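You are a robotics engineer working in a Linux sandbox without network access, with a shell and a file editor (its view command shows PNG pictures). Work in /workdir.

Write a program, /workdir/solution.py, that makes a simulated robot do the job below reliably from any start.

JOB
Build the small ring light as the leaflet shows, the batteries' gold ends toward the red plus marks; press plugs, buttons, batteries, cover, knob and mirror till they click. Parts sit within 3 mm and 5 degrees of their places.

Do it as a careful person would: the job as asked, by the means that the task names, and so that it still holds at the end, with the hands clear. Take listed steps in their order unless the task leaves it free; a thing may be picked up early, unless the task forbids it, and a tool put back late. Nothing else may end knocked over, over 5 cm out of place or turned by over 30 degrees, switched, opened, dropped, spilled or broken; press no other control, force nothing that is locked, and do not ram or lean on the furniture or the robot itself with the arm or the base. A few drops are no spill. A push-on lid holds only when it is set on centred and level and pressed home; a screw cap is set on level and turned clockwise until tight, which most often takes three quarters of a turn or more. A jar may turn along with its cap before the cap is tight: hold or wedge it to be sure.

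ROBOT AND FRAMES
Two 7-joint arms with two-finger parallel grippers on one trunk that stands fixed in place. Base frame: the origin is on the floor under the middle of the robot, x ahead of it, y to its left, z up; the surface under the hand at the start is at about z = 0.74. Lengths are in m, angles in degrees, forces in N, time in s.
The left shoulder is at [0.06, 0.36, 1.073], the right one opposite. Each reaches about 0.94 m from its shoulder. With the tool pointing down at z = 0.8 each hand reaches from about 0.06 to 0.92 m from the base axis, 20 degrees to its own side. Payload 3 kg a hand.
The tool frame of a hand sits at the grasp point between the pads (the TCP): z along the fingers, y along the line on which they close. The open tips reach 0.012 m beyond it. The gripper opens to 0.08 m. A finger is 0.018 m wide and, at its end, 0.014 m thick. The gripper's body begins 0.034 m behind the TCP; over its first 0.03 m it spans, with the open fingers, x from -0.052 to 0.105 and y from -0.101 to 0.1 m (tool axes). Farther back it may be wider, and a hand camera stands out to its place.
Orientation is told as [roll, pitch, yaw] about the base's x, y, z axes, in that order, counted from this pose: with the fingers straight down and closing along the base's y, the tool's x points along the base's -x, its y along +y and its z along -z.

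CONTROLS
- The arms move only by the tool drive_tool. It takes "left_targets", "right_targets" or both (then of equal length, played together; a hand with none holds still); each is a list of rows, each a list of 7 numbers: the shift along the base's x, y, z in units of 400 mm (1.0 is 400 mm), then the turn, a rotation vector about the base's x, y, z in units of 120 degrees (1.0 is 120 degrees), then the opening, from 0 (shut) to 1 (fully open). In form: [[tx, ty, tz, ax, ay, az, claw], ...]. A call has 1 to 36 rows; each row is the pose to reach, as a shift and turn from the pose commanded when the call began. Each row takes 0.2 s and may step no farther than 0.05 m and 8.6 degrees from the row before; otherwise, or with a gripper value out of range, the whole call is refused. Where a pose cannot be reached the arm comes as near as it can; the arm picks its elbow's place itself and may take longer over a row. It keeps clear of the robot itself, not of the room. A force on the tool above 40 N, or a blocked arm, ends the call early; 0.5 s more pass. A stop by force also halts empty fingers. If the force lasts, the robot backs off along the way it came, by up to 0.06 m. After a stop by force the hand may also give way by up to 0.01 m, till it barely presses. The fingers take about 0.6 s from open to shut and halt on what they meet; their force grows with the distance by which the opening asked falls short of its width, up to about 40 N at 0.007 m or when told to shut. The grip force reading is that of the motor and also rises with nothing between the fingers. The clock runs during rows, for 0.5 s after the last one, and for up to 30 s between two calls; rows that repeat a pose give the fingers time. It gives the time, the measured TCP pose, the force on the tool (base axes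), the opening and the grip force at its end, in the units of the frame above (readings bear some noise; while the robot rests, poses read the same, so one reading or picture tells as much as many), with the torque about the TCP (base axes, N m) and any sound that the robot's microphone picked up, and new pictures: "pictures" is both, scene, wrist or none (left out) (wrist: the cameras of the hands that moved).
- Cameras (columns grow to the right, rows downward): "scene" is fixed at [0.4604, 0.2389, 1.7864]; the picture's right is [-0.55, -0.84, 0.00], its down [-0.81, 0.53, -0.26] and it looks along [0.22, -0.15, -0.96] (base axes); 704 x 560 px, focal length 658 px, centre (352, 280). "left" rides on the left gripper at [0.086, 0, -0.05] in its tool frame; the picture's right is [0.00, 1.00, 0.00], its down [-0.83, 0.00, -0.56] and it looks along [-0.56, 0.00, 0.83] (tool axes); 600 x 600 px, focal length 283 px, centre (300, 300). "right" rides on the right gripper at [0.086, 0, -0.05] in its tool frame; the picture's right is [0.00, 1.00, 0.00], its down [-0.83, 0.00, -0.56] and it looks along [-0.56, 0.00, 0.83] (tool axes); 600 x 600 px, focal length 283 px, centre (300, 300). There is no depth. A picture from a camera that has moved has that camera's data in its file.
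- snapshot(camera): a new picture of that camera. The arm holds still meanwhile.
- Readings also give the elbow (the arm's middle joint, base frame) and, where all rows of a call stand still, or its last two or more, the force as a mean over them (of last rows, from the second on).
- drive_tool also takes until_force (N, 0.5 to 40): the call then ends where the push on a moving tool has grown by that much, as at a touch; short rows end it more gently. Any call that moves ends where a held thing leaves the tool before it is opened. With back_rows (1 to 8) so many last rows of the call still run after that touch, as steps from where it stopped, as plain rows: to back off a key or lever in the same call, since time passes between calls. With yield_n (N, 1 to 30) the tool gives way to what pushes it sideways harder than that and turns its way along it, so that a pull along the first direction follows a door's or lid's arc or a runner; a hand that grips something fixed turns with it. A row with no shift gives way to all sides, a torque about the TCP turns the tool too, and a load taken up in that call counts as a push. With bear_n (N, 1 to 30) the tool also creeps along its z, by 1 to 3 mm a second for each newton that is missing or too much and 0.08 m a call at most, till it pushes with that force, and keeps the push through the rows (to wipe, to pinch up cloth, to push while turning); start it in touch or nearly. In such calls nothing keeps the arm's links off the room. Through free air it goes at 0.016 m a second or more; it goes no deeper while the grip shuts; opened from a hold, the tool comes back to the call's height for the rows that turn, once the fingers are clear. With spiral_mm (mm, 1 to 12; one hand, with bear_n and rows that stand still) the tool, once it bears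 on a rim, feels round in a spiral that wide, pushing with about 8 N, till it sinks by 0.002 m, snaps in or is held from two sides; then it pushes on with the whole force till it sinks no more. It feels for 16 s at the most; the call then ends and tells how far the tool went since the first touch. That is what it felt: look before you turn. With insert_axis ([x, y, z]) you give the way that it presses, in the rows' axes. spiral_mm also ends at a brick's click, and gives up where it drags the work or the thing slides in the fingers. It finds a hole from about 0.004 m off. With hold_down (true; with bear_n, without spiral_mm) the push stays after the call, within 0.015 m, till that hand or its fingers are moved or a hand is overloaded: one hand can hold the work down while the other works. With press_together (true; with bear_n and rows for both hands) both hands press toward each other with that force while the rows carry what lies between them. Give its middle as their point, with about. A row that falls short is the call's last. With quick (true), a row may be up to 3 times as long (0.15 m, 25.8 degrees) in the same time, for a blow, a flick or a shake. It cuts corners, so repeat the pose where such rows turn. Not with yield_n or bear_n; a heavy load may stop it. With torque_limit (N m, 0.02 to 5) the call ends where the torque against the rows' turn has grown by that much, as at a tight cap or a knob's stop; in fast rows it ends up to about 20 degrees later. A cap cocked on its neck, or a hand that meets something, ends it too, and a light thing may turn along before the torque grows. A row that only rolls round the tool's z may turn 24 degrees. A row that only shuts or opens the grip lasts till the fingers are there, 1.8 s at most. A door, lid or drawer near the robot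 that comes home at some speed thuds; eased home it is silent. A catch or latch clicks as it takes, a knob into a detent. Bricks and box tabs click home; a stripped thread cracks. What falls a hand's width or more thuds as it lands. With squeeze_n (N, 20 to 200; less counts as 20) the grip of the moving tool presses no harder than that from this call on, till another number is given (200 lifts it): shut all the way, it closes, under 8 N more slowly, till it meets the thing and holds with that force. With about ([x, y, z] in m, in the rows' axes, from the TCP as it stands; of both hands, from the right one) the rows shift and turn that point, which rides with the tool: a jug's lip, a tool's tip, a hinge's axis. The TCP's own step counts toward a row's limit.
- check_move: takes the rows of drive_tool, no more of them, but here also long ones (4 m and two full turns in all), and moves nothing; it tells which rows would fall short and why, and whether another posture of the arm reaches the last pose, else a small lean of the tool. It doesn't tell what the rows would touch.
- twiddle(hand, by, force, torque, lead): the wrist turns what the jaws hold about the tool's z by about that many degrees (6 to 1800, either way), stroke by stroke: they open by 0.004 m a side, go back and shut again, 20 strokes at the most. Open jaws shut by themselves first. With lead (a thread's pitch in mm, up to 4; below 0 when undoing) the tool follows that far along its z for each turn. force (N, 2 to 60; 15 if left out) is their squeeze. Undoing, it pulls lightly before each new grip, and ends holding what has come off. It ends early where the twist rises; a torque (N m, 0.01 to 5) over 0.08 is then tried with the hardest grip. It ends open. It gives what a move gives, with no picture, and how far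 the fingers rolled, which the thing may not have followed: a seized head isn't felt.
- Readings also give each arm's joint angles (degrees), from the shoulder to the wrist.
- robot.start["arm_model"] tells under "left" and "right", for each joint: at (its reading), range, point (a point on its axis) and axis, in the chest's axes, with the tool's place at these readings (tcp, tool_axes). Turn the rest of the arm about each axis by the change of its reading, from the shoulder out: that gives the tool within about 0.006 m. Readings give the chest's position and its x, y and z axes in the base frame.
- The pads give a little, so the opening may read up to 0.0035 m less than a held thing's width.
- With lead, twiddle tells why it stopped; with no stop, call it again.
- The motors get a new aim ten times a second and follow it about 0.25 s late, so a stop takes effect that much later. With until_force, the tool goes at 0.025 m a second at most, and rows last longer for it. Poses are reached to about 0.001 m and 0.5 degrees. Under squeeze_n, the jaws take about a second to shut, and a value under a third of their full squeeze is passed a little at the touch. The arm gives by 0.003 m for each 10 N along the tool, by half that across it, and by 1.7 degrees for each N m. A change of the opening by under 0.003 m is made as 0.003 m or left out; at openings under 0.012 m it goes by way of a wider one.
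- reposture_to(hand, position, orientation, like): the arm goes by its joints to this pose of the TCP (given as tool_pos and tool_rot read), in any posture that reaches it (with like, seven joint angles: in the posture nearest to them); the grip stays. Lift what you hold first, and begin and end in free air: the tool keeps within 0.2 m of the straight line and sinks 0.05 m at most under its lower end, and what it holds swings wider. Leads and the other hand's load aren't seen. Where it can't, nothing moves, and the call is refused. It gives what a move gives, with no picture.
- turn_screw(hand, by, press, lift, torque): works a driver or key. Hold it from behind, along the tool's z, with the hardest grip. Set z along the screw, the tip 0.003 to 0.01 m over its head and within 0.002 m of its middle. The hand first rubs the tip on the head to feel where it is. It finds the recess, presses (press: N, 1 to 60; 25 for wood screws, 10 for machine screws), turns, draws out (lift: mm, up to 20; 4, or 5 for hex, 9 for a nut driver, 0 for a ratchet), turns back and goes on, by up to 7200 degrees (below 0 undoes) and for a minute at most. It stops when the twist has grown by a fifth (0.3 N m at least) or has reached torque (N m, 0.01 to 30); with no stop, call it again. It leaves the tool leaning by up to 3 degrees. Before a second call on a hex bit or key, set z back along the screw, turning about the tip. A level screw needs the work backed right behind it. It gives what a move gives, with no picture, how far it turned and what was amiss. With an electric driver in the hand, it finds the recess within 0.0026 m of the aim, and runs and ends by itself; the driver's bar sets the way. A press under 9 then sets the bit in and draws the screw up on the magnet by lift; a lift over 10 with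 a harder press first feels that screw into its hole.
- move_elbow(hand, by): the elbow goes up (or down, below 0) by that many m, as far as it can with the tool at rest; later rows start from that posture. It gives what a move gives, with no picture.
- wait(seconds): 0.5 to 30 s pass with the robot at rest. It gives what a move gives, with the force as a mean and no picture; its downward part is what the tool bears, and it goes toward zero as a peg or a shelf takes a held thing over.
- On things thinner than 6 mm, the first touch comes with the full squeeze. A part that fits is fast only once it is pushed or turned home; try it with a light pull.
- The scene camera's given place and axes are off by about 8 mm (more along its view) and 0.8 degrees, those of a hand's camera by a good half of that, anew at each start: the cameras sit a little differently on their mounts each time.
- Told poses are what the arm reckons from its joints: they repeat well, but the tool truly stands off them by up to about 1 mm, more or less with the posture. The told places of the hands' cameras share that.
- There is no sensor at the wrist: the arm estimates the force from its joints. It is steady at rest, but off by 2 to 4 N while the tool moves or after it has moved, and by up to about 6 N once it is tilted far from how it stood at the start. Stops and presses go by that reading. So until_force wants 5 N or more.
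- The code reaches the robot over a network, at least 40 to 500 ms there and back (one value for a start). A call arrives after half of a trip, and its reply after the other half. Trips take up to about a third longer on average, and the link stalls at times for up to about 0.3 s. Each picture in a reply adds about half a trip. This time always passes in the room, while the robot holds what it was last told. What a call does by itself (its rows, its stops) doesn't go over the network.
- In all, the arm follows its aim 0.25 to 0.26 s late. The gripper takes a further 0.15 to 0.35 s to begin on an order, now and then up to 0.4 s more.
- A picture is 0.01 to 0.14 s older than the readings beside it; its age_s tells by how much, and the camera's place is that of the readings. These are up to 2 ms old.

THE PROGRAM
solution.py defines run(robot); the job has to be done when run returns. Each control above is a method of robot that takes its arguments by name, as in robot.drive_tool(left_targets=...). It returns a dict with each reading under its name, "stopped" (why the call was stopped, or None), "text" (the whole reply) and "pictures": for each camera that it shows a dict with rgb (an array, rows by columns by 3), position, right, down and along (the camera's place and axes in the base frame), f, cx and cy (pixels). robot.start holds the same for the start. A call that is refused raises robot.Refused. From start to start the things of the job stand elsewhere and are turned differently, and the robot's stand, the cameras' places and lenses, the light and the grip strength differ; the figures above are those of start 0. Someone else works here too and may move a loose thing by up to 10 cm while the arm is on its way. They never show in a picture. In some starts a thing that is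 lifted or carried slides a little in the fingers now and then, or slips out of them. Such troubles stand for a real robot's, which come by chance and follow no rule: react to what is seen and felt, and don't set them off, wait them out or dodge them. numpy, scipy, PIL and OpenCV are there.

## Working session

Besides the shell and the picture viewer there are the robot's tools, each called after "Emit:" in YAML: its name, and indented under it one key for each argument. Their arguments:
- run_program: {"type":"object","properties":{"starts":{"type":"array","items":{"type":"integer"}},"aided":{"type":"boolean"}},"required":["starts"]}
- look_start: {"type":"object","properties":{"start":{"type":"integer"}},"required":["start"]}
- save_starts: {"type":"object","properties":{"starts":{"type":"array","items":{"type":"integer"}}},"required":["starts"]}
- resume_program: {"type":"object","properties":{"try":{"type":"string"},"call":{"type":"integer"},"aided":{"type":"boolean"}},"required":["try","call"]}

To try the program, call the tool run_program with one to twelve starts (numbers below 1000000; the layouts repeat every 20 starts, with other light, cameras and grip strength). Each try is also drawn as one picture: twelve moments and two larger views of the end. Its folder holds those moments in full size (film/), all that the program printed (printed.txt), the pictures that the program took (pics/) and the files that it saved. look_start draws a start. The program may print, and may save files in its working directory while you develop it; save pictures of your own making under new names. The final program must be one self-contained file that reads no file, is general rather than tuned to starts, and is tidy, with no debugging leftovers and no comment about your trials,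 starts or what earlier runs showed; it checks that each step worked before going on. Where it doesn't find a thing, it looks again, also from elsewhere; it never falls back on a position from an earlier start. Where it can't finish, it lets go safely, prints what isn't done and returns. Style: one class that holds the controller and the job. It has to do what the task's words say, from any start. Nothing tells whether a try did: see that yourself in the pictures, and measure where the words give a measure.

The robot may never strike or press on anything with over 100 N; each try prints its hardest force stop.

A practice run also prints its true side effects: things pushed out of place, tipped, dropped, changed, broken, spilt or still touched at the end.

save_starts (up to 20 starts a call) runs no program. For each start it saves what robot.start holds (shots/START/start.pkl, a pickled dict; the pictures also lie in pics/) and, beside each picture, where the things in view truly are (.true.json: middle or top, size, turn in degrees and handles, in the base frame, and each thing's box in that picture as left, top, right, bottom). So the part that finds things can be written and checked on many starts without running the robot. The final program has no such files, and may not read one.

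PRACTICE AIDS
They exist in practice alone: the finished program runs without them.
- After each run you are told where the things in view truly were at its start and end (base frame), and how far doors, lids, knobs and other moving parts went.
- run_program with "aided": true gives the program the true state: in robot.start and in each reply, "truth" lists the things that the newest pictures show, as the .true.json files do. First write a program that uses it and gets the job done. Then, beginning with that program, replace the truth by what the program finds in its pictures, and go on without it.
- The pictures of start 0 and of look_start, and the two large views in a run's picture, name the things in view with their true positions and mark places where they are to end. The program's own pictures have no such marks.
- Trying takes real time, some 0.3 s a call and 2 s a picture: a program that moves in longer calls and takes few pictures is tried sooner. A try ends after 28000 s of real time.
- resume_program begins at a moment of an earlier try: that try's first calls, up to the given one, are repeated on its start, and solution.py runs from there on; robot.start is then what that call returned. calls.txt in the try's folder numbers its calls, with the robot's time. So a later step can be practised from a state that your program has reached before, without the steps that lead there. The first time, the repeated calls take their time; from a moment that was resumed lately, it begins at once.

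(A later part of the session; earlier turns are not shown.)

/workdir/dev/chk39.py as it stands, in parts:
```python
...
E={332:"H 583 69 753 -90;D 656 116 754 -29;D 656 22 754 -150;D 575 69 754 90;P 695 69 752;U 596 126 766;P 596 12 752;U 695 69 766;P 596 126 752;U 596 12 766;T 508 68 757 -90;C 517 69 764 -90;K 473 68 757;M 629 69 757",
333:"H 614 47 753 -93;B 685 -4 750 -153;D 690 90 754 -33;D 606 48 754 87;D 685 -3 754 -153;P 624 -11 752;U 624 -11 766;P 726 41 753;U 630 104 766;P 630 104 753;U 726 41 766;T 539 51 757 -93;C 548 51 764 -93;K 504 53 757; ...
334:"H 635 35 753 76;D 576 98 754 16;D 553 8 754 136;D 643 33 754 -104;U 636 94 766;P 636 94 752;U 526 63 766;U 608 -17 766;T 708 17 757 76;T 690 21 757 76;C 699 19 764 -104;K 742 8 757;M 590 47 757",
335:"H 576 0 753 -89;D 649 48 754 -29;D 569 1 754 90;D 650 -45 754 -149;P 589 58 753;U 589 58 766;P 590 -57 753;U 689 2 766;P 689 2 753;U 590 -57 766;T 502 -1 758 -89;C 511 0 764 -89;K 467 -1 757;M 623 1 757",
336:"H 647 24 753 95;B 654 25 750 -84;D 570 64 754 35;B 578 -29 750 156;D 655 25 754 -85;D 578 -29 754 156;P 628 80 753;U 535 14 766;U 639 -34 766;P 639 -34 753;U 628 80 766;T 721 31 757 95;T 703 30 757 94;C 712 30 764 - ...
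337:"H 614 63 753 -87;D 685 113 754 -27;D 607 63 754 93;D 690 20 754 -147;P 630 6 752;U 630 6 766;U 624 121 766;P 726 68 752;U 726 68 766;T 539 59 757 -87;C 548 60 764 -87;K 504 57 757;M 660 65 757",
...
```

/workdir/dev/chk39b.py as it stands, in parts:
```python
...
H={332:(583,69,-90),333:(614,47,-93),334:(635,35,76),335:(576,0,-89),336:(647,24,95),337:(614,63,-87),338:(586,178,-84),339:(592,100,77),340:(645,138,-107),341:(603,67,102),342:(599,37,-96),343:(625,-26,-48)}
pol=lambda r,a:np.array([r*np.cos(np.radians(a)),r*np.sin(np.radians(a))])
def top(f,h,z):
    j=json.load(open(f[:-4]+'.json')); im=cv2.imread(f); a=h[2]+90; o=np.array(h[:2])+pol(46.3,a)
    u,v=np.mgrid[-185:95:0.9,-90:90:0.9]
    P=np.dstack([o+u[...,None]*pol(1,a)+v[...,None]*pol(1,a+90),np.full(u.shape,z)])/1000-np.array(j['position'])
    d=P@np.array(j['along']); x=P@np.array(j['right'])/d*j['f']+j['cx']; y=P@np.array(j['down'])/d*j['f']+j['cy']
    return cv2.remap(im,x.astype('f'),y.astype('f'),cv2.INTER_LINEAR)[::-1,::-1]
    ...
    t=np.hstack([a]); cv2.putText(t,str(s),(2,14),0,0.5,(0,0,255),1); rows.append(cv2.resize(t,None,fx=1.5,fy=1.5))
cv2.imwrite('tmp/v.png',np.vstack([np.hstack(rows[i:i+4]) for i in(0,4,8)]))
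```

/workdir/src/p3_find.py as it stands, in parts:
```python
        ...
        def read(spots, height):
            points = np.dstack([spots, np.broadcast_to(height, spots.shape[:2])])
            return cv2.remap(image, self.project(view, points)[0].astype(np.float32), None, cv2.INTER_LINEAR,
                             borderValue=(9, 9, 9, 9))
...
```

Emit:
run_program:
  starts: [356,357,358,359,360,361,362,363,364,365,367,369]

```text
start 356: the program ran to its end; ended at 801 s after 571 calls; force stops 0; side effects: none; picture: runs/042_start356/film.png
truly, at the start (base frame, m): ring light housing middle [0.733, 0.025, 0.753], turned 95.0 degrees; curved lamp board middle [0.759, 0.376, 0.757], turned -84.0 degrees; curved diffuser middle [0.768, -0.272, 0.75], turned -88.0 degrees; curved lamp board middle [0.701, 0.37, 0.757], turned -84.0 degrees; curved diffuser middle [0.71, -0.274, 0.75], turned -88.0 degrees; curved lamp board middle [0.644, 0.363, 0.757], turned -84.0 degrees; curved diffuser middle [0.652, -0.276, 0.75], turned -88.0 degrees; link plug middle [0.775, 0.247, 0.748], turned -84.0 degrees; lock button middle [0.765, -0.142, 0.749], turned -88.0 degrees; link plug middle [0.724, 0.242, 0.748], turned -84.0 degrees; lock button middle [0.71, -0.144, 0.749], turned -88.0 degrees; link plug middle [0.672, 0.236, 0.748], turned -84.0 degrees; lock button middle [0.655, -0.146, 0.749], turned -88.0 degrees; blue battery middle [0.564, 0.388, 0.755], turned -84.0 degrees; blue battery middle [0.574, 0.303, 0.755], turned -84.0 degrees; battery cover middle [0.586, -0.311, 0.749], turned -88.0 degrees
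truly, at the end (base frame, m): ring light housing middle [0.645, 0.055, 0.753], turned 83.0 degrees; curved diffuser middle [0.577, 0.11, 0.754], turned 24.0 degrees; curved diffuser middle [0.652, 0.054, 0.754], turned -97.0 degrees; curved diffuser middle [0.566, 0.017, 0.754], turned 143.0 degrees; lock button middle [0.533, 0.068, 0.766], turned -50.0 degrees; link plug middle [0.638, 0.113, 0.752], turned -16.0 degrees; lock button middle [0.638, 0.113, 0.766], turned -50.0 degrees; lock button middle [0.624, 0.0, 0.766], turned -80.0 degrees; blue battery middle [0.719, 0.046, 0.757], turned 83.0 degrees; blue battery middle [0.701, 0.049, 0.757], turned 83.0 degrees; battery cover middle [0.71, 0.047, 0.764], turned -96.0 degrees; dimmer knob middle [0.753, 0.042, 0.757], turned -75.0 degrees; small round mirror middle [0.598, 0.061, 0.757], turned -79.0 degrees; left ring light part tray middle [0.672, 0.324, 0.746], turned -84.0 degrees; right ring light part tray middle [0.673, -0.233, 0.746], turned -88.0 degrees
Trouble: the pictures of the housing do not agree.
The ring light is built.

start 357: the program ran to its end; ended at 778 s after 584 calls; force stops 0; side effects: none; picture: runs/042_start357/film.png
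truly, at the start (base frame, m): ring light housing middle [0.671, 0.112, 0.753], turned -82.0 degrees; curved lamp board middle [0.78, 0.42, 0.757], turned -92.0 degrees; curved diffuser middle [0.747, -0.224, 0.75], turned -91.0 degrees; curved lamp board middle [0.722, 0.421, 0.757], turned -92.0 degrees; curved diffuser middle [0.689, -0.223, 0.75], turned -91.0 degrees; curved lamp board middle [0.664, 0.423, 0.757], turned -92.0 degrees; curved diffuser middle [0.631, -0.223, 0.75], turned -91.0 degrees; link plug middle [0.778, 0.29, 0.748], turned -92.0 degrees; lock button middle [0.75, -0.094, 0.749], turned -91.0 degrees; link plug middle [0.726, 0.291, 0.748], turned -92.0 degrees; lock button middle [0.695, -0.093, 0.749], turned -91.0 degrees; link plug middle [0.674, 0.293, 0.748], turned -92.0 degrees; lock button middle [0.64, -0.093, 0.749], turned -91.0 degrees; blue battery middle [0.589, 0.458, 0.755], turned -92.0 degrees; blue battery middle [0.587, 0.373, 0.755], turned -92.0 degrees; battery cover middle [0.563, -0.255, 0.749], turned -91.0 degrees
truly, at the end (base frame, m): ring light housing middle [0.664, 0.114, 0.753], turned -82.0 degrees; curved diffuser middle [0.731, 0.169, 0.754], turned -23.0 degrees; curved diffuser middle [0.657, 0.114, 0.754], turned 97.0 degrees; curved lamp board middle [0.743, 0.077, 0.75], turned -143.0 degrees; curved diffuser middle [0.743, 0.077, 0.754], turned -143.0 degrees; link plug middle [0.67, 0.172, 0.752], turned -144.0 degrees; lock button middle [0.685, 0.059, 0.766], turned -68.0 degrees; link plug middle [0.775, 0.129, 0.752], turned -85.0 degrees; lock button middle [0.67, 0.172, 0.766], turned -83.0 degrees; link plug middle [0.685, 0.059, 0.752], turned 156.0 degrees; lock button middle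 [0.775, 0.129, 0.766], turned -68.0 degrees; battery cover middle [0.599, 0.105, 0.764], turned -83.0 degrees; dimmer knob middle [0.555, 0.1, 0.757], turned -84.0 degrees; small round mirror middle [0.71, 0.12, 0.757], turned -68.0 degrees; left ring light part tray middle [0.685, 0.381, 0.746], turned -92.0 degrees; right ring light part tray middle [0.654, -0.181, 0.746], turned -91.0 degrees
The ring light is built.

start 358: the program ran to its end; ended at 888 s after 569 calls; force stops 0; side effects: none; picture: runs/042_start358/film.png
truly, at the start (base frame, m): ring light housing middle [0.591, 0.178, 0.753], turned -84.0 degrees; curved lamp board middle [0.693, 0.492, 0.757], turned -90.0 degrees; curved diffuser middle [0.661, -0.134, 0.75], turned -90.0 degrees; curved lamp board middle [0.635, 0.492, 0.757], turned -90.0 degrees; curved diffuser middle [0.603, -0.135, 0.75], turned -90.0 degrees; curved lamp board middle [0.577, 0.493, 0.757], turned -90.0 degrees; curved diffuser middle [0.545, -0.135, 0.75], turned -90.0 degrees; link plug middle [0.695, 0.362, 0.748], turned -90.0 degrees; lock button middle [0.662, -0.004, 0.749], turned -90.0 degrees; link plug middle [0.643, 0.362, 0.748], turned -90.0 degrees; lock button middle [0.607, -0.005, 0.749], turned -90.0 degrees; link plug middle [0.591, 0.362, 0.748], turned -90.0 degrees; lock button middle [0.552, -0.005, 0.749], turned -90.0 degrees; blue battery middle [0.501, 0.526, 0.755], turned -90.0 degrees; blue battery middle [0.501, 0.441, 0.755], turned -90.0 degrees; battery cover middle [0.478, -0.168, 0.749], turned -90.0 degrees
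truly, at the end (base frame, m): ring light housing middle [0.589, 0.177, 0.753], turned -84.0 degrees; curved lamp board middle [0.667, 0.138, 0.75], turned -144.0 degrees; curved diffuser middle [0.581, 0.175, 0.754], turned 96.0 degrees; curved diffuser middle [0.667, 0.137, 0.754], turned -144.0 degrees; curved diffuser middle [0.657, 0.231, 0.754], turned -24.0 degrees; lock button middle [0.596, 0.235, 0.766], turned -84.0 degrees; link plug middle [0.596, 0.235, 0.752], turned -144.0 degrees; lock button middle [0.609, 0.121, 0.766], turned -83.0 degrees; link plug middle [0.701, 0.189, 0.753], turned -84.0 degrees; lock button middle [0.701, 0.189, 0.766], turned -83.0 degrees; blue battery middle [0.515, 0.169, 0.757], turned -84.0 degrees; battery cover middle [0.524, 0.17, 0.764], turned -84.0 degrees; dimmer knob middle [0.48, 0.165, 0.757], turned -84.0 degrees; small round mirror middle [0.635, 0.182, 0.757], turned -69.0 degrees; left ring light part tray middle [0.6, 0.45, 0.746], turned -90.0 degrees; right ring light part tray middle [0.568, -0.093, 0.746], turned -90.0 degrees
The ring light is built.

start 359: the program ran to its end; ended at 730 s after 556 calls; force stops 0; side effects: none; picture: runs/042_start359/film.png
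truly, at the start (base frame, m): ring light housing middle [0.598, 0.101, 0.753], turned 77.0 degrees; curved lamp board middle [0.667, 0.431, 0.757], turned -88.0 degrees; curved diffuser middle [0.678, -0.284, 0.75], turned -86.0 degrees; curved lamp board middle [0.609, 0.43, 0.757], turned -88.0 degrees; curved diffuser middle [0.62, -0.287, 0.75], turned -86.0 degrees; curved lamp board middle [0.551, 0.428, 0.757], turned -88.0 degrees; curved diffuser middle [0.562, -0.291, 0.75], turned -86.0 degrees; link plug middle [0.673, 0.302, 0.748], turned -88.0 degrees; lock button middle [0.672, -0.154, 0.749], turned -86.0 degrees; link plug middle [0.621, 0.3, 0.748], turned -88.0 degrees; lock button middle [0.617, -0.157, 0.749], turned -86.0 degrees; link plug middle [0.569, 0.299, 0.748], turned -88.0 degrees; lock button middle [0.562, -0.161, 0.749], turned -86.0 degrees; blue battery middle [0.474, 0.459, 0.755], turned -88.0 degrees; blue battery middle [0.477, 0.374, 0.755], turned -88.0 degrees; battery cover middle [0.497, -0.328, 0.749], turned -86.0 degrees
truly, at the end (base frame, m): ring light housing middle [0.592, 0.099, 0.753], turned 78.0 degrees; curved diffuser middle [0.53, 0.16, 0.754], turned 18.0 degrees; curved diffuser middle [0.511, 0.068, 0.754], turned 138.0 degrees; curved diffuser middle [0.599, 0.097, 0.754], turned -102.0 degrees; lock button middle [0.567, 0.046, 0.766], turned -54.0 degrees; lock button middle [0.482, 0.122, 0.766], turned -54.0 degrees; blue battery middle [0.648, 0.086, 0.757], turned 78.0 degrees; blue battery middle [0.665, 0.083, 0.757], turned 77.0 degrees; battery cover middle [0.656, 0.085, 0.764], turned -102.0 degrees; dimmer knob middle [0.699, 0.075, 0.757], turned -86.0 degrees; left ring light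 part tray middle [0.576, 0.387, 0.746], turned -89.0 degrees; right ring light part tray middle [0.583, -0.248, 0.746], turned -86.0 degrees
The ring light is built.

start 360: the program ran to its end; ended at 916 s after 571 calls; force stops 0; side effects: none; picture: runs/042_start360/film.png
truly, at the start (base frame, m): ring light housing middle [0.739, 0.167, 0.753], turned -96.0 degrees; curved lamp board middle [0.786, 0.475, 0.757], turned -95.0 degrees; curved diffuser middle [0.771, -0.207, 0.75], turned -87.0 degrees; curved lamp board middle [0.729, 0.481, 0.757], turned -95.0 degrees; curved diffuser middle [0.713, -0.21, 0.75], turned -87.0 degrees; curved lamp board middle [0.671, 0.486, 0.757], turned -95.0 degrees; curved diffuser middle [0.655, -0.212, 0.75], turned -87.0 degrees; link plug middle [0.776, 0.346, 0.748], turned -95.0 degrees; lock button middle [0.766, -0.077, 0.749], turned -87.0 degrees; link plug middle [0.724, 0.351, 0.748], turned -95.0 degrees; lock button middle [0.711, -0.079, 0.749], turned -87.0 degrees; link plug middle [0.672, 0.355, 0.748], turned -95.0 degrees; lock button middle [0.656, -0.082, 0.749], turned -87.0 degrees; blue battery middle [0.598, 0.526, 0.755], turned -95.0 degrees; blue battery middle [0.59, 0.441, 0.755], turned -95.0 degrees; battery cover middle [0.59, -0.249, 0.749], turned -87.0 degrees
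truly, at the end (base frame, m): ring light housing middle [0.654, 0.13, 0.753], turned -107.0 degrees; curved lamp board middle [0.647, 0.133, 0.75], turned 73.0 degrees; curved diffuser middle [0.738, 0.154, 0.754], turned -47.0 degrees; curved diffuser middle [0.647, 0.133, 0.754], turned 73.0 degrees; curved diffuser middle [0.711, 0.065, 0.754], turned -167.0 degrees; link plug middle [0.762, 0.098, 0.752], turned -113.0 degrees; lock button middle [0.65, 0.072, 0.766], turned -59.0 degrees; lock button middle [0.762, 0.098, 0.766], turned -74.0 degrees; link plug middle [0.65, 0.072, 0.752], turned -53.0 degrees; lock button middle [0.684, 0.181, 0.766], turned -74.0 degrees; blue battery middle [0.583, 0.152, 0.757], turned -107.0 degrees; battery cover middle [0.591, 0.149, 0.764], turned -107.0 degrees; dimmer knob middle [0.549, 0.162, 0.757], turned -113.0 degrees; small round mirror middle [0.699, 0.117, 0.757], turned -59.0 degrees; left ring light part tray middle [0.69, 0.442, 0.746], turned -95.0 degrees; right ring light part tray middle [0.676, -0.169, 0.746], turned -87.0 degrees
The ring light is built.

start 361: the program ran to its end; ended at 721 s after 528 calls; force stops 0; side effects: none; picture: runs/042_start361/film.png
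truly, at the start (base frame, m): ring light housing middle [0.608, 0.068, 0.753], turned 101.0 degrees; curved lamp board middle [0.655, 0.392, 0.757], turned -93.0 degrees; curved diffuser middle [0.694, -0.246, 0.75], turned -77.0 degrees; curved lamp board middle [0.597, 0.395, 0.757], turned -93.0 degrees; curved diffuser middle [0.638, -0.259, 0.75], turned -77.0 degrees; curved lamp board middle [0.539, 0.398, 0.757], turned -93.0 degrees; curved diffuser middle [0.581, -0.271, 0.75], turned -77.0 degrees; link plug middle [0.651, 0.262, 0.748], turned -93.0 degrees; lock button middle [0.668, -0.119, 0.749], turned -77.0 degrees; link plug middle [0.599, 0.265, 0.748], turned -93.0 degrees; lock button middle [0.614, -0.131, 0.749], turned -77.0 degrees; link plug middle [0.547, 0.267, 0.748], turned -93.0 degrees; lock button middle [0.561, -0.143, 0.749], turned -77.0 degrees; blue battery middle [0.465, 0.434, 0.755], turned -93.0 degrees; blue battery middle [0.461, 0.349, 0.755], turned -93.0 degrees; battery cover middle [0.523, -0.318, 0.749], turned -77.0 degrees
truly, at the end (base frame, m): ring light housing middle [0.601, 0.068, 0.753], turned 102.0 degrees; curved diffuser middle [0.539, 0.008, 0.754], turned 162.0 degrees; curved diffuser middle [0.609, 0.07, 0.754], turned -78.0 degrees; curved lamp board middle [0.609, 0.07, 0.75], turned -78.0 degrees; curved diffuser middle [0.52, 0.099, 0.754], turned 42.0 degrees; lock button middle [0.6, 0.01, 0.766], turned -50.0 degrees; lock button middle [0.576, 0.122, 0.766], turned -50.0 degrees; link plug middle [0.576, 0.122, 0.752], turned 176.0 degrees; lock button middle [0.491, 0.045, 0.766], turned -65.0 degrees; blue battery middle [0.674, 0.084, 0.757], turned 101.0 degrees; blue battery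 middle [0.656, 0.08, 0.757], turned 102.0 degrees; battery cover middle [0.665, 0.082, 0.764], turned -78.0 degrees; dimmer knob middle [0.708, 0.091, 0.757], turned -66.0 degrees; small round mirror middle [0.556, 0.059, 0.757], turned -50.0 degrees; left ring light part tray middle [0.561, 0.355, 0.746], turned -93.0 degrees; right ring light part tray middle [0.594, -0.225, 0.746], turned -77.0 degrees
The ring light is built.

start 362: the program ran to its end; ended at 757 s after 538 calls; force stops 0; side effects: none; picture: runs/042_start362/film.png
truly, at the start (base frame, m): ring light housing middle [0.668, 0.068, 0.753], turned -96.0 degrees; curved lamp board middle [0.723, 0.378, 0.757], turned -92.0 degrees; curved diffuser middle [0.725, -0.278, 0.75], turned -97.0 degrees; curved lamp board middle [0.665, 0.38, 0.757], turned -92.0 degrees; curved diffuser middle [0.668, -0.271, 0.75], turned -97.0 degrees; curved lamp board middle [0.607, 0.382, 0.757], turned -92.0 degrees; curved diffuser middle [0.61, -0.264, 0.75], turned -97.0 degrees; link plug middle [0.719, 0.248, 0.748], turned -92.0 degrees; lock button middle [0.743, -0.149, 0.749], turned -97.0 degrees; link plug middle [0.667, 0.25, 0.748], turned -92.0 degrees; lock button middle [0.688, -0.142, 0.749], turned -97.0 degrees; link plug middle [0.615, 0.252, 0.748], turned -92.0 degrees; lock button middle [0.634, -0.136, 0.749], turned -97.0 degrees; blue battery middle [0.532, 0.418, 0.755], turned -92.0 degrees; blue battery middle [0.529, 0.333, 0.755], turned -92.0 degrees; battery cover middle [0.54, -0.288, 0.749], turned -97.0 degrees
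truly, at the end (base frame, m): ring light housing middle [0.602, 0.037, 0.753], turned -96.0 degrees; curved diffuser middle [0.681, 0.075, 0.754], turned -36.0 degrees; curved diffuser middle [0.595, 0.038, 0.754], turned 83.0 degrees; curved diffuser middle [0.669, -0.019, 0.754], turned -157.0 degrees; link plug middle [0.609, -0.022, 0.752], turned -22.0 degrees; lock button middle [0.609, -0.022, 0.766], turned -88.0 degrees; link plug middle [0.714, 0.024, 0.752], turned -81.0 degrees; lock button middle [0.622, 0.092, 0.766], turned -58.0 degrees; link plug middle [0.622, 0.092, 0.753], turned -140.0 degrees; lock button middle [0.714, 0.024, 0.766], turned -88.0 degrees; blue battery middle [0.528, 0.045, 0.757], turned -96.0 degrees; battery cover middle [0.537, 0.044, 0.764], turned -97.0 degrees; dimmer knob middle [0.493, 0.049, 0.757], turned -84.0 degrees; small round mirror middle [0.649, 0.032, 0.757], turned -89.0 degrees; left ring light part tray middle [0.629, 0.339, 0.746], turned -92.0 degrees; right ring light part tray middle [0.638, -0.225, 0.746], turned -97.0 degrees
The ring light is built.

start 363: the program ran to its end; ended at 750 s after 536 calls; force stops 0; side effects: none; picture: runs/042_start363/film.png
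truly, at the start (base frame, m): ring light housing middle [0.711, 0.003, 0.753], turned -73.0 degrees; curved lamp board middle [0.78, 0.372, 0.757], turned -84.0 degrees; curved diffuser middle [0.755, -0.345, 0.75], turned -95.0 degrees; curved lamp board middle [0.722, 0.366, 0.757], turned -84.0 degrees; curved diffuser middle [0.698, -0.34, 0.75], turned -95.0 degrees; curved lamp board middle [0.664, 0.359, 0.757], turned -84.0 degrees; curved diffuser middle [0.64, -0.335, 0.75], turned -95.0 degrees; link plug middle [0.796, 0.243, 0.748], turned -84.0 degrees; lock button middle [0.768, -0.216, 0.749], turned -95.0 degrees; link plug middle [0.744, 0.237, 0.748], turned -84.0 degrees; lock button middle [0.714, -0.211, 0.749], turned -95.0 degrees; link plug middle [0.693, 0.231, 0.748], turned -84.0 degrees; lock button middle [0.659, -0.207, 0.749], turned -95.0 degrees; blue battery middle [0.585, 0.383, 0.755], turned -84.0 degrees; blue battery middle [0.595, 0.299, 0.755], turned -84.0 degrees; battery cover middle [0.57, -0.363, 0.749], turned -95.0 degrees
truly, at the end (base frame, m): ring light housing middle [0.625, -0.024, 0.753], turned -49.0 degrees; curved diffuser middle [0.651, 0.059, 0.754], turned 10.0 degrees; curved diffuser middle [0.711, -0.011, 0.754], turned -109.0 degrees; curved diffuser middle [0.62, -0.029, 0.754], turned 131.0 degrees; link plug middle [0.598, 0.028, 0.752], turned -87.0 degrees; lock button middle [0.71, 0.05, 0.766], turned -69.0 degrees; link plug middle [0.71, 0.05, 0.752], turned -27.0 degrees; lock button middle [0.598, 0.028, 0.766], turned -68.0 degrees; lock button middle [0.673, -0.058, 0.766], turned -99.0 degrees; battery cover middle [0.576, -0.067, 0.764], turned -49.0 degrees; dimmer knob middle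 [0.543, -0.096, 0.757], turned -27.0 degrees; small round mirror middle [0.66, 0.007, 0.757], turned -70.0 degrees; right ring light part tray middle [0.666, -0.296, 0.746], turned -95.0 degrees; left ring light part tray middle [0.693, 0.32, 0.746], turned -83.0 degrees
The ring light is built.

start 364: the program ran to its end; ended at 987 s after 576 calls; force stops 0; side effects: none; picture: runs/042_start364/film.png
truly, at the start (base frame, m): ring light housing middle [0.652, 0.096, 0.753], turned 82.0 degrees; curved lamp board middle [0.716, 0.451, 0.757], turned -79.0 degrees; curved diffuser middle [0.748, -0.232, 0.75], turned -85.0 degrees; curved lamp board middle [0.66, 0.44, 0.757], turned -79.0 degrees; curved diffuser middle [0.69, -0.237, 0.75], turned -85.0 degrees; curved lamp board middle [0.603, 0.428, 0.757], turned -79.0 degrees; curved diffuser middle [0.633, -0.243, 0.75], turned -85.0 degrees; link plug middle [0.744, 0.324, 0.748], turned -79.0 degrees; lock button middle [0.738, -0.102, 0.749], turned -85.0 degrees; link plug middle [0.693, 0.314, 0.748], turned -79.0 degrees; lock button middle [0.683, -0.107, 0.749], turned -85.0 degrees; link plug middle [0.642, 0.304, 0.748], turned -79.0 degrees; lock button middle [0.628, -0.112, 0.749], turned -85.0 degrees; blue battery middle [0.522, 0.446, 0.755], turned -79.0 degrees; blue battery middle [0.538, 0.362, 0.755], turned -79.0 degrees; battery cover middle [0.569, -0.282, 0.749], turned -85.0 degrees
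truly, at the end (base frame, m): ring light housing middle [0.572, 0.069, 0.753], turned 83.0 degrees; curved lamp board middle [0.579, 0.068, 0.75], turned -97.0 degrees; curved diffuser middle [0.505, 0.125, 0.754], turned 23.0 degrees; curved diffuser middle [0.579, 0.069, 0.754], turned -97.0 degrees; curved diffuser middle [0.493, 0.032, 0.754], turned 143.0 degrees; lock button middle [0.46, 0.084, 0.766], turned -47.0 degrees; lock button middle [0.551, 0.014, 0.766], turned -78.0 degrees; lock button middle [0.565, 0.128, 0.766], turned -77.0 degrees; blue battery middle [0.645, 0.06, 0.757], turned 83.0 degrees; blue battery middle [0.628, 0.062, 0.757], turned 83.0 degrees; battery cover middle [0.637, 0.061, 0.764], turned -97.0 degrees; dimmer knob middle [0.68, 0.056, 0.757], turned -70.0 degrees; left ring light part tray middle [0.633, 0.392, 0.746], turned -79.0 degrees; right ring light part tray middle [0.651, -0.199, 0.746], turned -85.0 degrees
Trouble: the pictures of the housing do not agree.
Trouble: the diffuser was not where it had been.
The ring light is built.

start 365: the program ran to its end; ended at 676 s after 519 calls; force stops 0; side effects: none; picture: runs/042_start365/film.png
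truly, at the start (base frame, m): ring light housing middle [0.534, 0.06, 0.753], turned -85.0 degrees; curved lamp board middle [0.604, 0.36, 0.757], turned -88.0 degrees; curved diffuser middle [0.609, -0.343, 0.75], turned -96.0 degrees; curved lamp board middle [0.546, 0.358, 0.757], turned -88.0 degrees; curved diffuser middle [0.551, -0.336, 0.75], turned -96.0 degrees; curved lamp board middle [0.488, 0.356, 0.757], turned -88.0 degrees; curved diffuser middle [0.494, -0.33, 0.75], turned -96.0 degrees; link plug middle [0.611, 0.23, 0.748], turned -88.0 degrees; lock button middle [0.625, -0.214, 0.749], turned -96.0 degrees; link plug middle [0.559, 0.228, 0.748], turned -88.0 degrees; lock button middle [0.57, -0.208, 0.749], turned -96.0 degrees; link plug middle [0.507, 0.227, 0.748], turned -88.0 degrees; lock button middle [0.515, -0.202, 0.749], turned -96.0 degrees; blue battery middle [0.411, 0.386, 0.755], turned -88.0 degrees; blue battery middle [0.414, 0.301, 0.755], turned -88.0 degrees; battery cover middle [0.423, -0.356, 0.749], turned -96.0 degrees
truly, at the end (base frame, m): ring light housing middle [0.528, 0.06, 0.753], turned -85.0 degrees; curved diffuser middle [0.597, 0.113, 0.754], turned -25.0 degrees; curved diffuser middle [0.52, 0.06, 0.754], turned 95.0 degrees; curved diffuser middle [0.605, 0.02, 0.754], turned -145.0 degrees; link plug middle [0.547, 0.004, 0.752], turned 173.0 degrees; lock button middle [0.536, 0.118, 0.766], turned -76.0 degrees; link plug middle [0.536, 0.118, 0.752], turned -126.0 degrees; lock button middle [0.64, 0.07, 0.766], turned -106.0 degrees; link plug middle [0.64, 0.07, 0.752], turned -65.0 degrees; lock button middle [0.547, 0.004, 0.766], turned -75.0 degrees; blue battery middle [0.454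, 0.053, 0.757], turned -84.0 degrees; battery cover middle [0.463, 0.054, 0.764], turned -84.0 degrees; dimmer knob middle [0.419, 0.05, 0.757], turned -68.0 degrees; small round mirror middle [0.574, 0.064, 0.757], turned -76.0 degrees; left ring light part tray middle [0.516, 0.315, 0.746], turned -88.0 degrees; right ring light part tray middle [0.521, -0.291, 0.746], turned -96.0 degrees
The ring light is built.

start 367: the program ran to its end; ended at 841 s after 584 calls; force stops 0; side effects: none; picture: runs/042_start367/film.png
truly, at the start (base frame, m): ring light housing middle [0.758, -0.039, 0.753], turned 97.0 degrees; curved lamp board middle [0.846, 0.295, 0.757], turned -106.0 degrees; curved diffuser middle [0.836, -0.387, 0.75], turned -95.0 degrees; curved lamp board middle [0.79, 0.311, 0.757], turned -106.0 degrees; curved diffuser middle [0.778, -0.382, 0.75], turned -95.0 degrees; curved lamp board middle [0.734, 0.327, 0.757], turned -106.0 degrees; curved diffuser middle [0.72, -0.377, 0.75], turned -95.0 degrees; link plug middle [0.811, 0.17, 0.748], turned -106.0 degrees; lock button middle [0.849, -0.257, 0.749], turned -95.0 degrees; link plug middle [0.761, 0.184, 0.748], turned -106.0 degrees; lock button middle [0.794, -0.253, 0.749], turned -95.0 degrees; link plug middle [0.712, 0.198, 0.748], turned -106.0 degrees; lock button middle [0.739, -0.248, 0.749], turned -95.0 degrees; blue battery middle [0.67, 0.38, 0.755], turned -106.0 degrees; blue battery middle [0.647, 0.298, 0.755], turned -106.0 degrees; battery cover middle [0.651, -0.405, 0.749], turned -95.0 degrees
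truly, at the end (base frame, m): ring light housing middle [0.676, 0.009, 0.753], turned 121.0 degrees; curved diffuser middle [0.589, 0.011, 0.754], turned 61.0 degrees; curved diffuser middle [0.682, 0.013, 0.754], turned -59.0 degrees; curved diffuser middle [0.637, -0.07, 0.754], turned -179.0 degrees; link plug middle [0.58, -0.049, 0.752], turned -59.0 degrees; lock button middle [0.635, 0.051, 0.766], turned -74.0 degrees; lock button middle [0.694, -0.047, 0.766], turned -79.0 degrees; lock button middle [0.58, -0.049, 0.766], turned -78.0 degrees; blue battery middle [0.724, 0.038, 0.757], turned 121.0 degrees; blue battery middle [0.74, 0.048, 0.757], turned 122.0 degrees; battery cover middle [0.732, 0.043, 0.764], turned -59.0 degrees; dimmer knob middle [0.769, 0.066, 0.757], turned -60.0 degrees; small round mirror middle [0.636, -0.015, 0.757], turned -64.0 degrees; right ring light part tray middle [0.747, -0.338, 0.746], turned -95.0 degrees; left ring light part tray middle [0.744, 0.281, 0.746], turned -106.0 degrees
The ring light is built.

start 369: the program ran to its end; ended at 1106 s after 615 calls; force stops 0; side effects: none; picture: runs/042_start369/film.png
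truly, at the start (base frame, m): ring light housing middle [0.697, 0.166, 0.753], turned -91.0 degrees; curved lamp board middle [0.761, 0.477, 0.757], turned -93.0 degrees; curved diffuser middle [0.791, -0.207, 0.75], turned -75.0 degrees; curved lamp board middle [0.703, 0.48, 0.757], turned -93.0 degrees; curved diffuser middle [0.735, -0.222, 0.75], turned -75.0 degrees; curved lamp board middle [0.645, 0.484, 0.757], turned -93.0 degrees; curved diffuser middle [0.679, -0.238, 0.75], turned -75.0 degrees; link plug middle [0.755, 0.347, 0.748], turned -93.0 degrees; lock button middle [0.758, -0.081, 0.749], turned -75.0 degrees; link plug middle [0.703, 0.35, 0.748], turned -93.0 degrees; lock button middle [0.705, -0.096, 0.749], turned -75.0 degrees; link plug middle [0.651, 0.353, 0.748], turned -93.0 degrees; lock button middle [0.652, -0.11, 0.749], turned -75.0 degrees; blue battery middle [0.571, 0.521, 0.755], turned -93.0 degrees; blue battery middle [0.566, 0.437, 0.755], turned -93.0 degrees; battery cover middle [0.623, -0.287, 0.749], turned -75.0 degrees
truly, at the end (base frame, m): ring light housing middle [0.69, 0.167, 0.753], turned -91.0 degrees; curved diffuser middle [0.681, 0.167, 0.754], turned 89.0 degrees; curved diffuser middle [0.763, 0.12, 0.754], turned -150.0 degrees; curved diffuser middle [0.764, 0.213, 0.754], turned -31.0 degrees; link plug middle [0.702, 0.11, 0.753], turned -34.0 degrees; lock button middle [0.802, 0.166, 0.766], turned -30.0 degrees; link plug middle [0.704, 0.224, 0.753], turned -155.0 degrees; lock button middle [0.704, 0.224, 0.766], turned -45.0 degrees; link plug middle [0.802, 0.166, 0.753], turned -95.0 degrees; lock button middle [0.702, 0.11, 0.766], turned -61.0 degrees; battery cover middle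 [0.624, 0.168, 0.764], turned -91.0 degrees; dimmer knob middle [0.58, 0.169, 0.757], turned -95.0 degrees; small round mirror middle [0.736, 0.167, 0.757], turned -31.0 degrees; left ring light part tray middle [0.665, 0.441, 0.746], turned -93.0 degrees; right ring light part tray middle [0.69, -0.191, 0.746], turned -75.0 degrees
The ring light is built.
```

```bash
cd /workdir && python3 - <<'E'
import re
s=open('dev/chk39.py').read()
new='''E={356:"H 645 55 753 83;D 577 110 754 24;D 652 54 754 -97;D 566 17 754 143;U 533 68 766;P 638 113 752;U 638 113 766;U 624 0 766;T 719 46 757 83;T 701 49 757 83;C 710 47 764 -96;K 753 42 757;M 598 61 757",
357:"H 664 114 753 -82;D 731 169 754 -23;D 657 114 754 97;B 743 77 750 -143;D 743 77 754 -143;P 670 172 752;U 685 59 766;P 775 129 752;U 670 172 766;P 685 59 752;U 775 129 766;C 599 105 764 -83;K 555 100 757;M 710 120 757",
358:"H 589 177 753 -84;B 667 138 750 -144;D 581 175 754 96;D 667 137 754 -144;D 657 231 754 -24;U 596 235 766;P 596 235 752;U 609 121 766;P 701 189 753;U 701 189 766;T 515 169 757 -84;C 524 170 764 -84;K 480 165 757;M 635 182 757",
359:"H 592 99 753 78;D 530 160 754 18;D 511 68 754 138;D 599 97 754 -102;U 567 46 766;U 482 122 766;T 648 86 757 78;T 665 83 757 77;C 656 85 764 -102;K 699 75 757",
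360:"H 654 130 753 -107;B 647 133 750 73;D 738 154 754 -47;D 647 133 754 73;D 711 65 754 -167;P 762 98 752;U 650 72 766;U 762 98 766;P 650 72 752;U 684 181 766;T 583 152 757 -107;C 591 149 764 -107;K 549 162 757;M 699 117 757",
361:"H 601 68 753 102;D 539 8 754 162;D 609 70 754 -78;B 609 70 750 -78;D 520 99 754 42;U 600 10 766;U 576 122 766;P 576 122 752;U 491 45 766;T 674 84 757 101;T 656 80 757 102;C 665 82 764 -78;K 708 91 757;M 556 59 757",
362:"H 602 37 753 -96;D 681 75 754 -36;D 595 38 754 83;D 669 -19 754 -157;P 609 -22 752;U 609 -22 766;P 714 24 752;U 622 92 766;P 622 92 753;U 714 24 766;T 528 45 757 -96;C 537 44 764 -97;K 493 49 757;M 649 32 757",
363:"H 625 -24 753 -49;D 651 59 754 10;D 711 -11 754 -109;D 620 -29 754 131;P 598 28 752;U 710 50 766;P 710 50 752;U 598 28 766;U 673 -58 766;C 576 -67 764 -49;K 543 -96 757;M 660 7 757",
364:"H 572 69 753 83;B 579 68 750 -97;D 505 125 754 23;D 579 69 754 -97;D 493 32 754 143;U 460 84 766;U 551 14 766;U 565 128 766;T 645 60 757 83;T 628 62 757 83;C 637 61 764 -97;K 680 56 757",
365:"H 528 60 753 -85;D 597 113 754 -25;D 520 60 754 95;D 605 20 754 -145;P 547 4 752;U 536 118 766;P 536 118 752;U 640 70 766;P 640 70 752;U 547 4 766;T 454 53 757 -84;C 463 54 764 -84;K 419 50 757;M 574 64 757",
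367:"H 676 9 753 121;D 589 11 754 61;D 682 13 754 -59;D 637 -70 754 -179;P 580 -49 752;U 635 51 766;U 694 -47 766;U 580 -49 766;T 724 38 757 121;T 740 48 757 122;C 732 43 764 -59;K 769 66 757;M 636 -15 757",
369:"H 690 167 753 -91;D 681 167 754 89;D 763 120 754 -150;D 764 213 754 -31;P 702 110 753;U 802 166 766;P 704 224 753;U 704 224 766;P 802 166 753;U 702 110 766;C 624 168 764 -91;K 580 169 757;M 736 167 757"}
'''
s=s[:s.index('E={')]+new+s[s.index('pol=lambda'):]; open('dev/chk42.py','w').write(s); exec(s)
H={k:tuple(float(x) for x in np.array(v.split(';')[0].split()[1:])[[0,1,3]]) for k,v in E.items()}
src=open('dev/chk39b.py').read(); exec(src[src.index('def top'):src.index('rows=[]')]); import glob,cv2,json
tiles=[]
for st,h in H.items():
    fs=sorted(glob.glob(f'runs/042_start{st}/pics/*_[lr]*.png'))
    def blue(f): b=top(f,h,757)[200:260,70:130].astype(int); return (b[...,0]>b[...,2]+40).sum()
    def red(f): b=top(f,h,745.7)[205:255,75:125].astype(int); return (b[...,2]>2.2*b[...,1]+20).sum()*(np.median(b)<45)
    t=np.hstack([top(max(fs,key=red),h,745.7)[170:,45:155],top(max(fs,key=blue),h,757)[170:,45:155]]); cv2.putText(t,str(st),(2,14),0,0.5,(0,255,0),1); tiles.append(cv2.resize(t,None,fx=1.4,fy=1.4))
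a=np.vstack([np.hstack(tiles[i:i+4]) for i in(0,4,8)])
ends=[]
for st in (359,364):
    fs=sorted(glob.glob(f'runs/042_start{st}/pics/*_[lr]*.png'))
    for im in (cv2.imread(fs[-1])[::-1,::-1],cv2.imread(sorted(glob.glob(f'runs/042_start{st}/film/*'))[-1])):
        im=cv2.resize(im,(a.shape[1]//4,a.shape[1]//4)); cv2.putText(im,str(st),(2,14),0,0.5,(0,255,0),1); ends.append(im)
e=np.hstack(ends); cv2.imwrite('tmp/v.png',np.vstack([a[:,:e.shape[1]],e]))
E
```

```text
356 12 listed; worst xy 1.1 mm, z 0.5 mm, turn 1 deg
357 13 listed; worst xy 1.8 mm, z 0.5 mm, turn 1 deg
358 13 listed; worst xy 1.2 mm, z 0.5 mm, turn 0 deg
359 9 listed; worst xy 1.3 mm, z 0.0 mm, turn 1 deg
360 13 listed; worst xy 1.3 mm, z 0.5 mm, turn 0 deg
361 13 listed; worst xy 1.0 mm, z 0.5 mm, turn 1 deg
362 13 listed; worst xy 2.1 mm, z 0.5 mm, turn 1 deg
363 11 listed; worst xy 1.4 mm, z 0.5 mm, turn 1 deg
364 11 listed; worst xy 1.4 mm, z 0.0 mm, turn 0 deg
365 13 listed; worst xy 0.8 mm, z 0.5 mm, turn 1 deg
367 12 listed; worst xy 1.2 mm, z 0.5 mm, turn 1 deg
369 12 listed; worst xy 1.3 mm, z 0.5 mm, turn 1 deg
```

View /workdir/tmp/v.png

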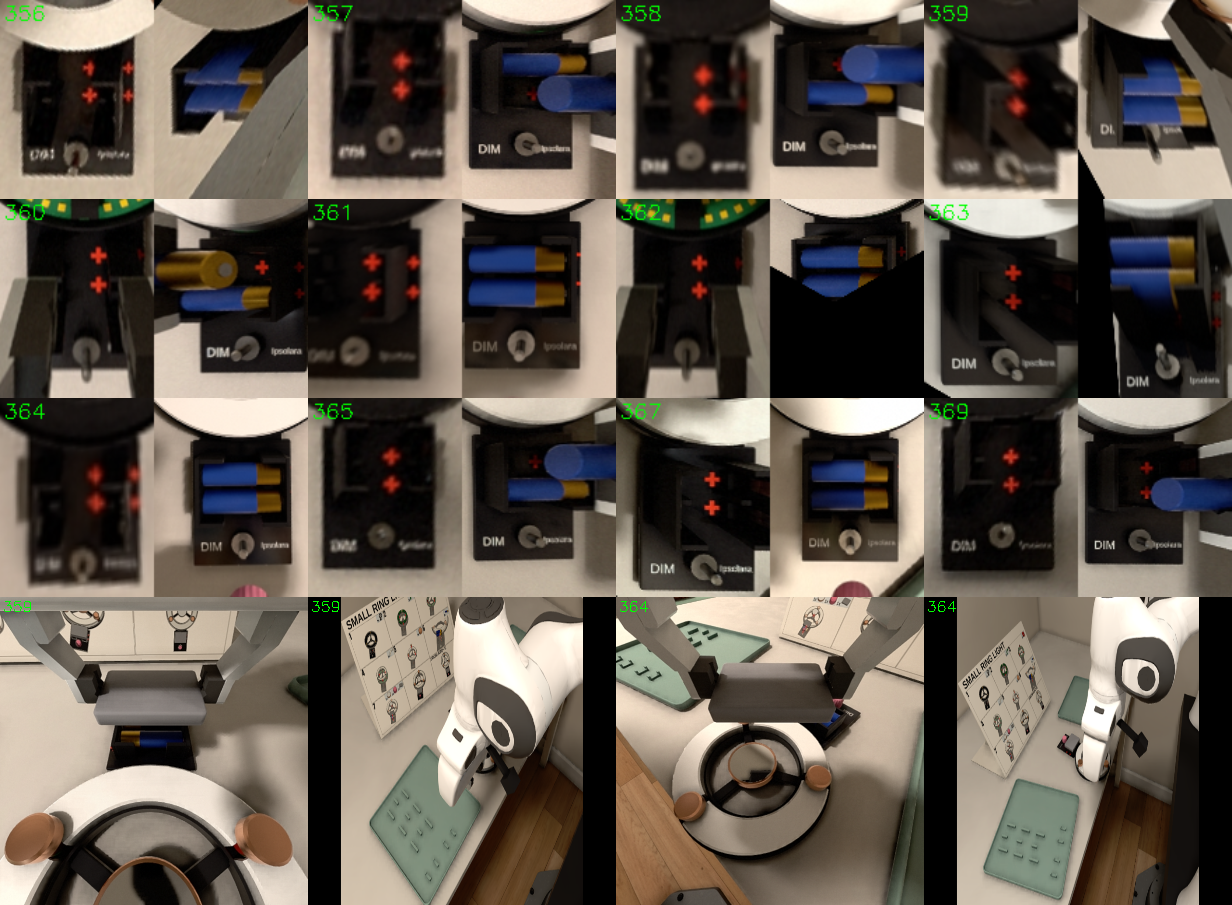

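```bash
cd /workdir && cmp solution.py old/final_b.py && cmp solution.py runs/042_start369/solution.py && grep -c "open(\|truth\|pickle" solution.py
```

```text
0
```

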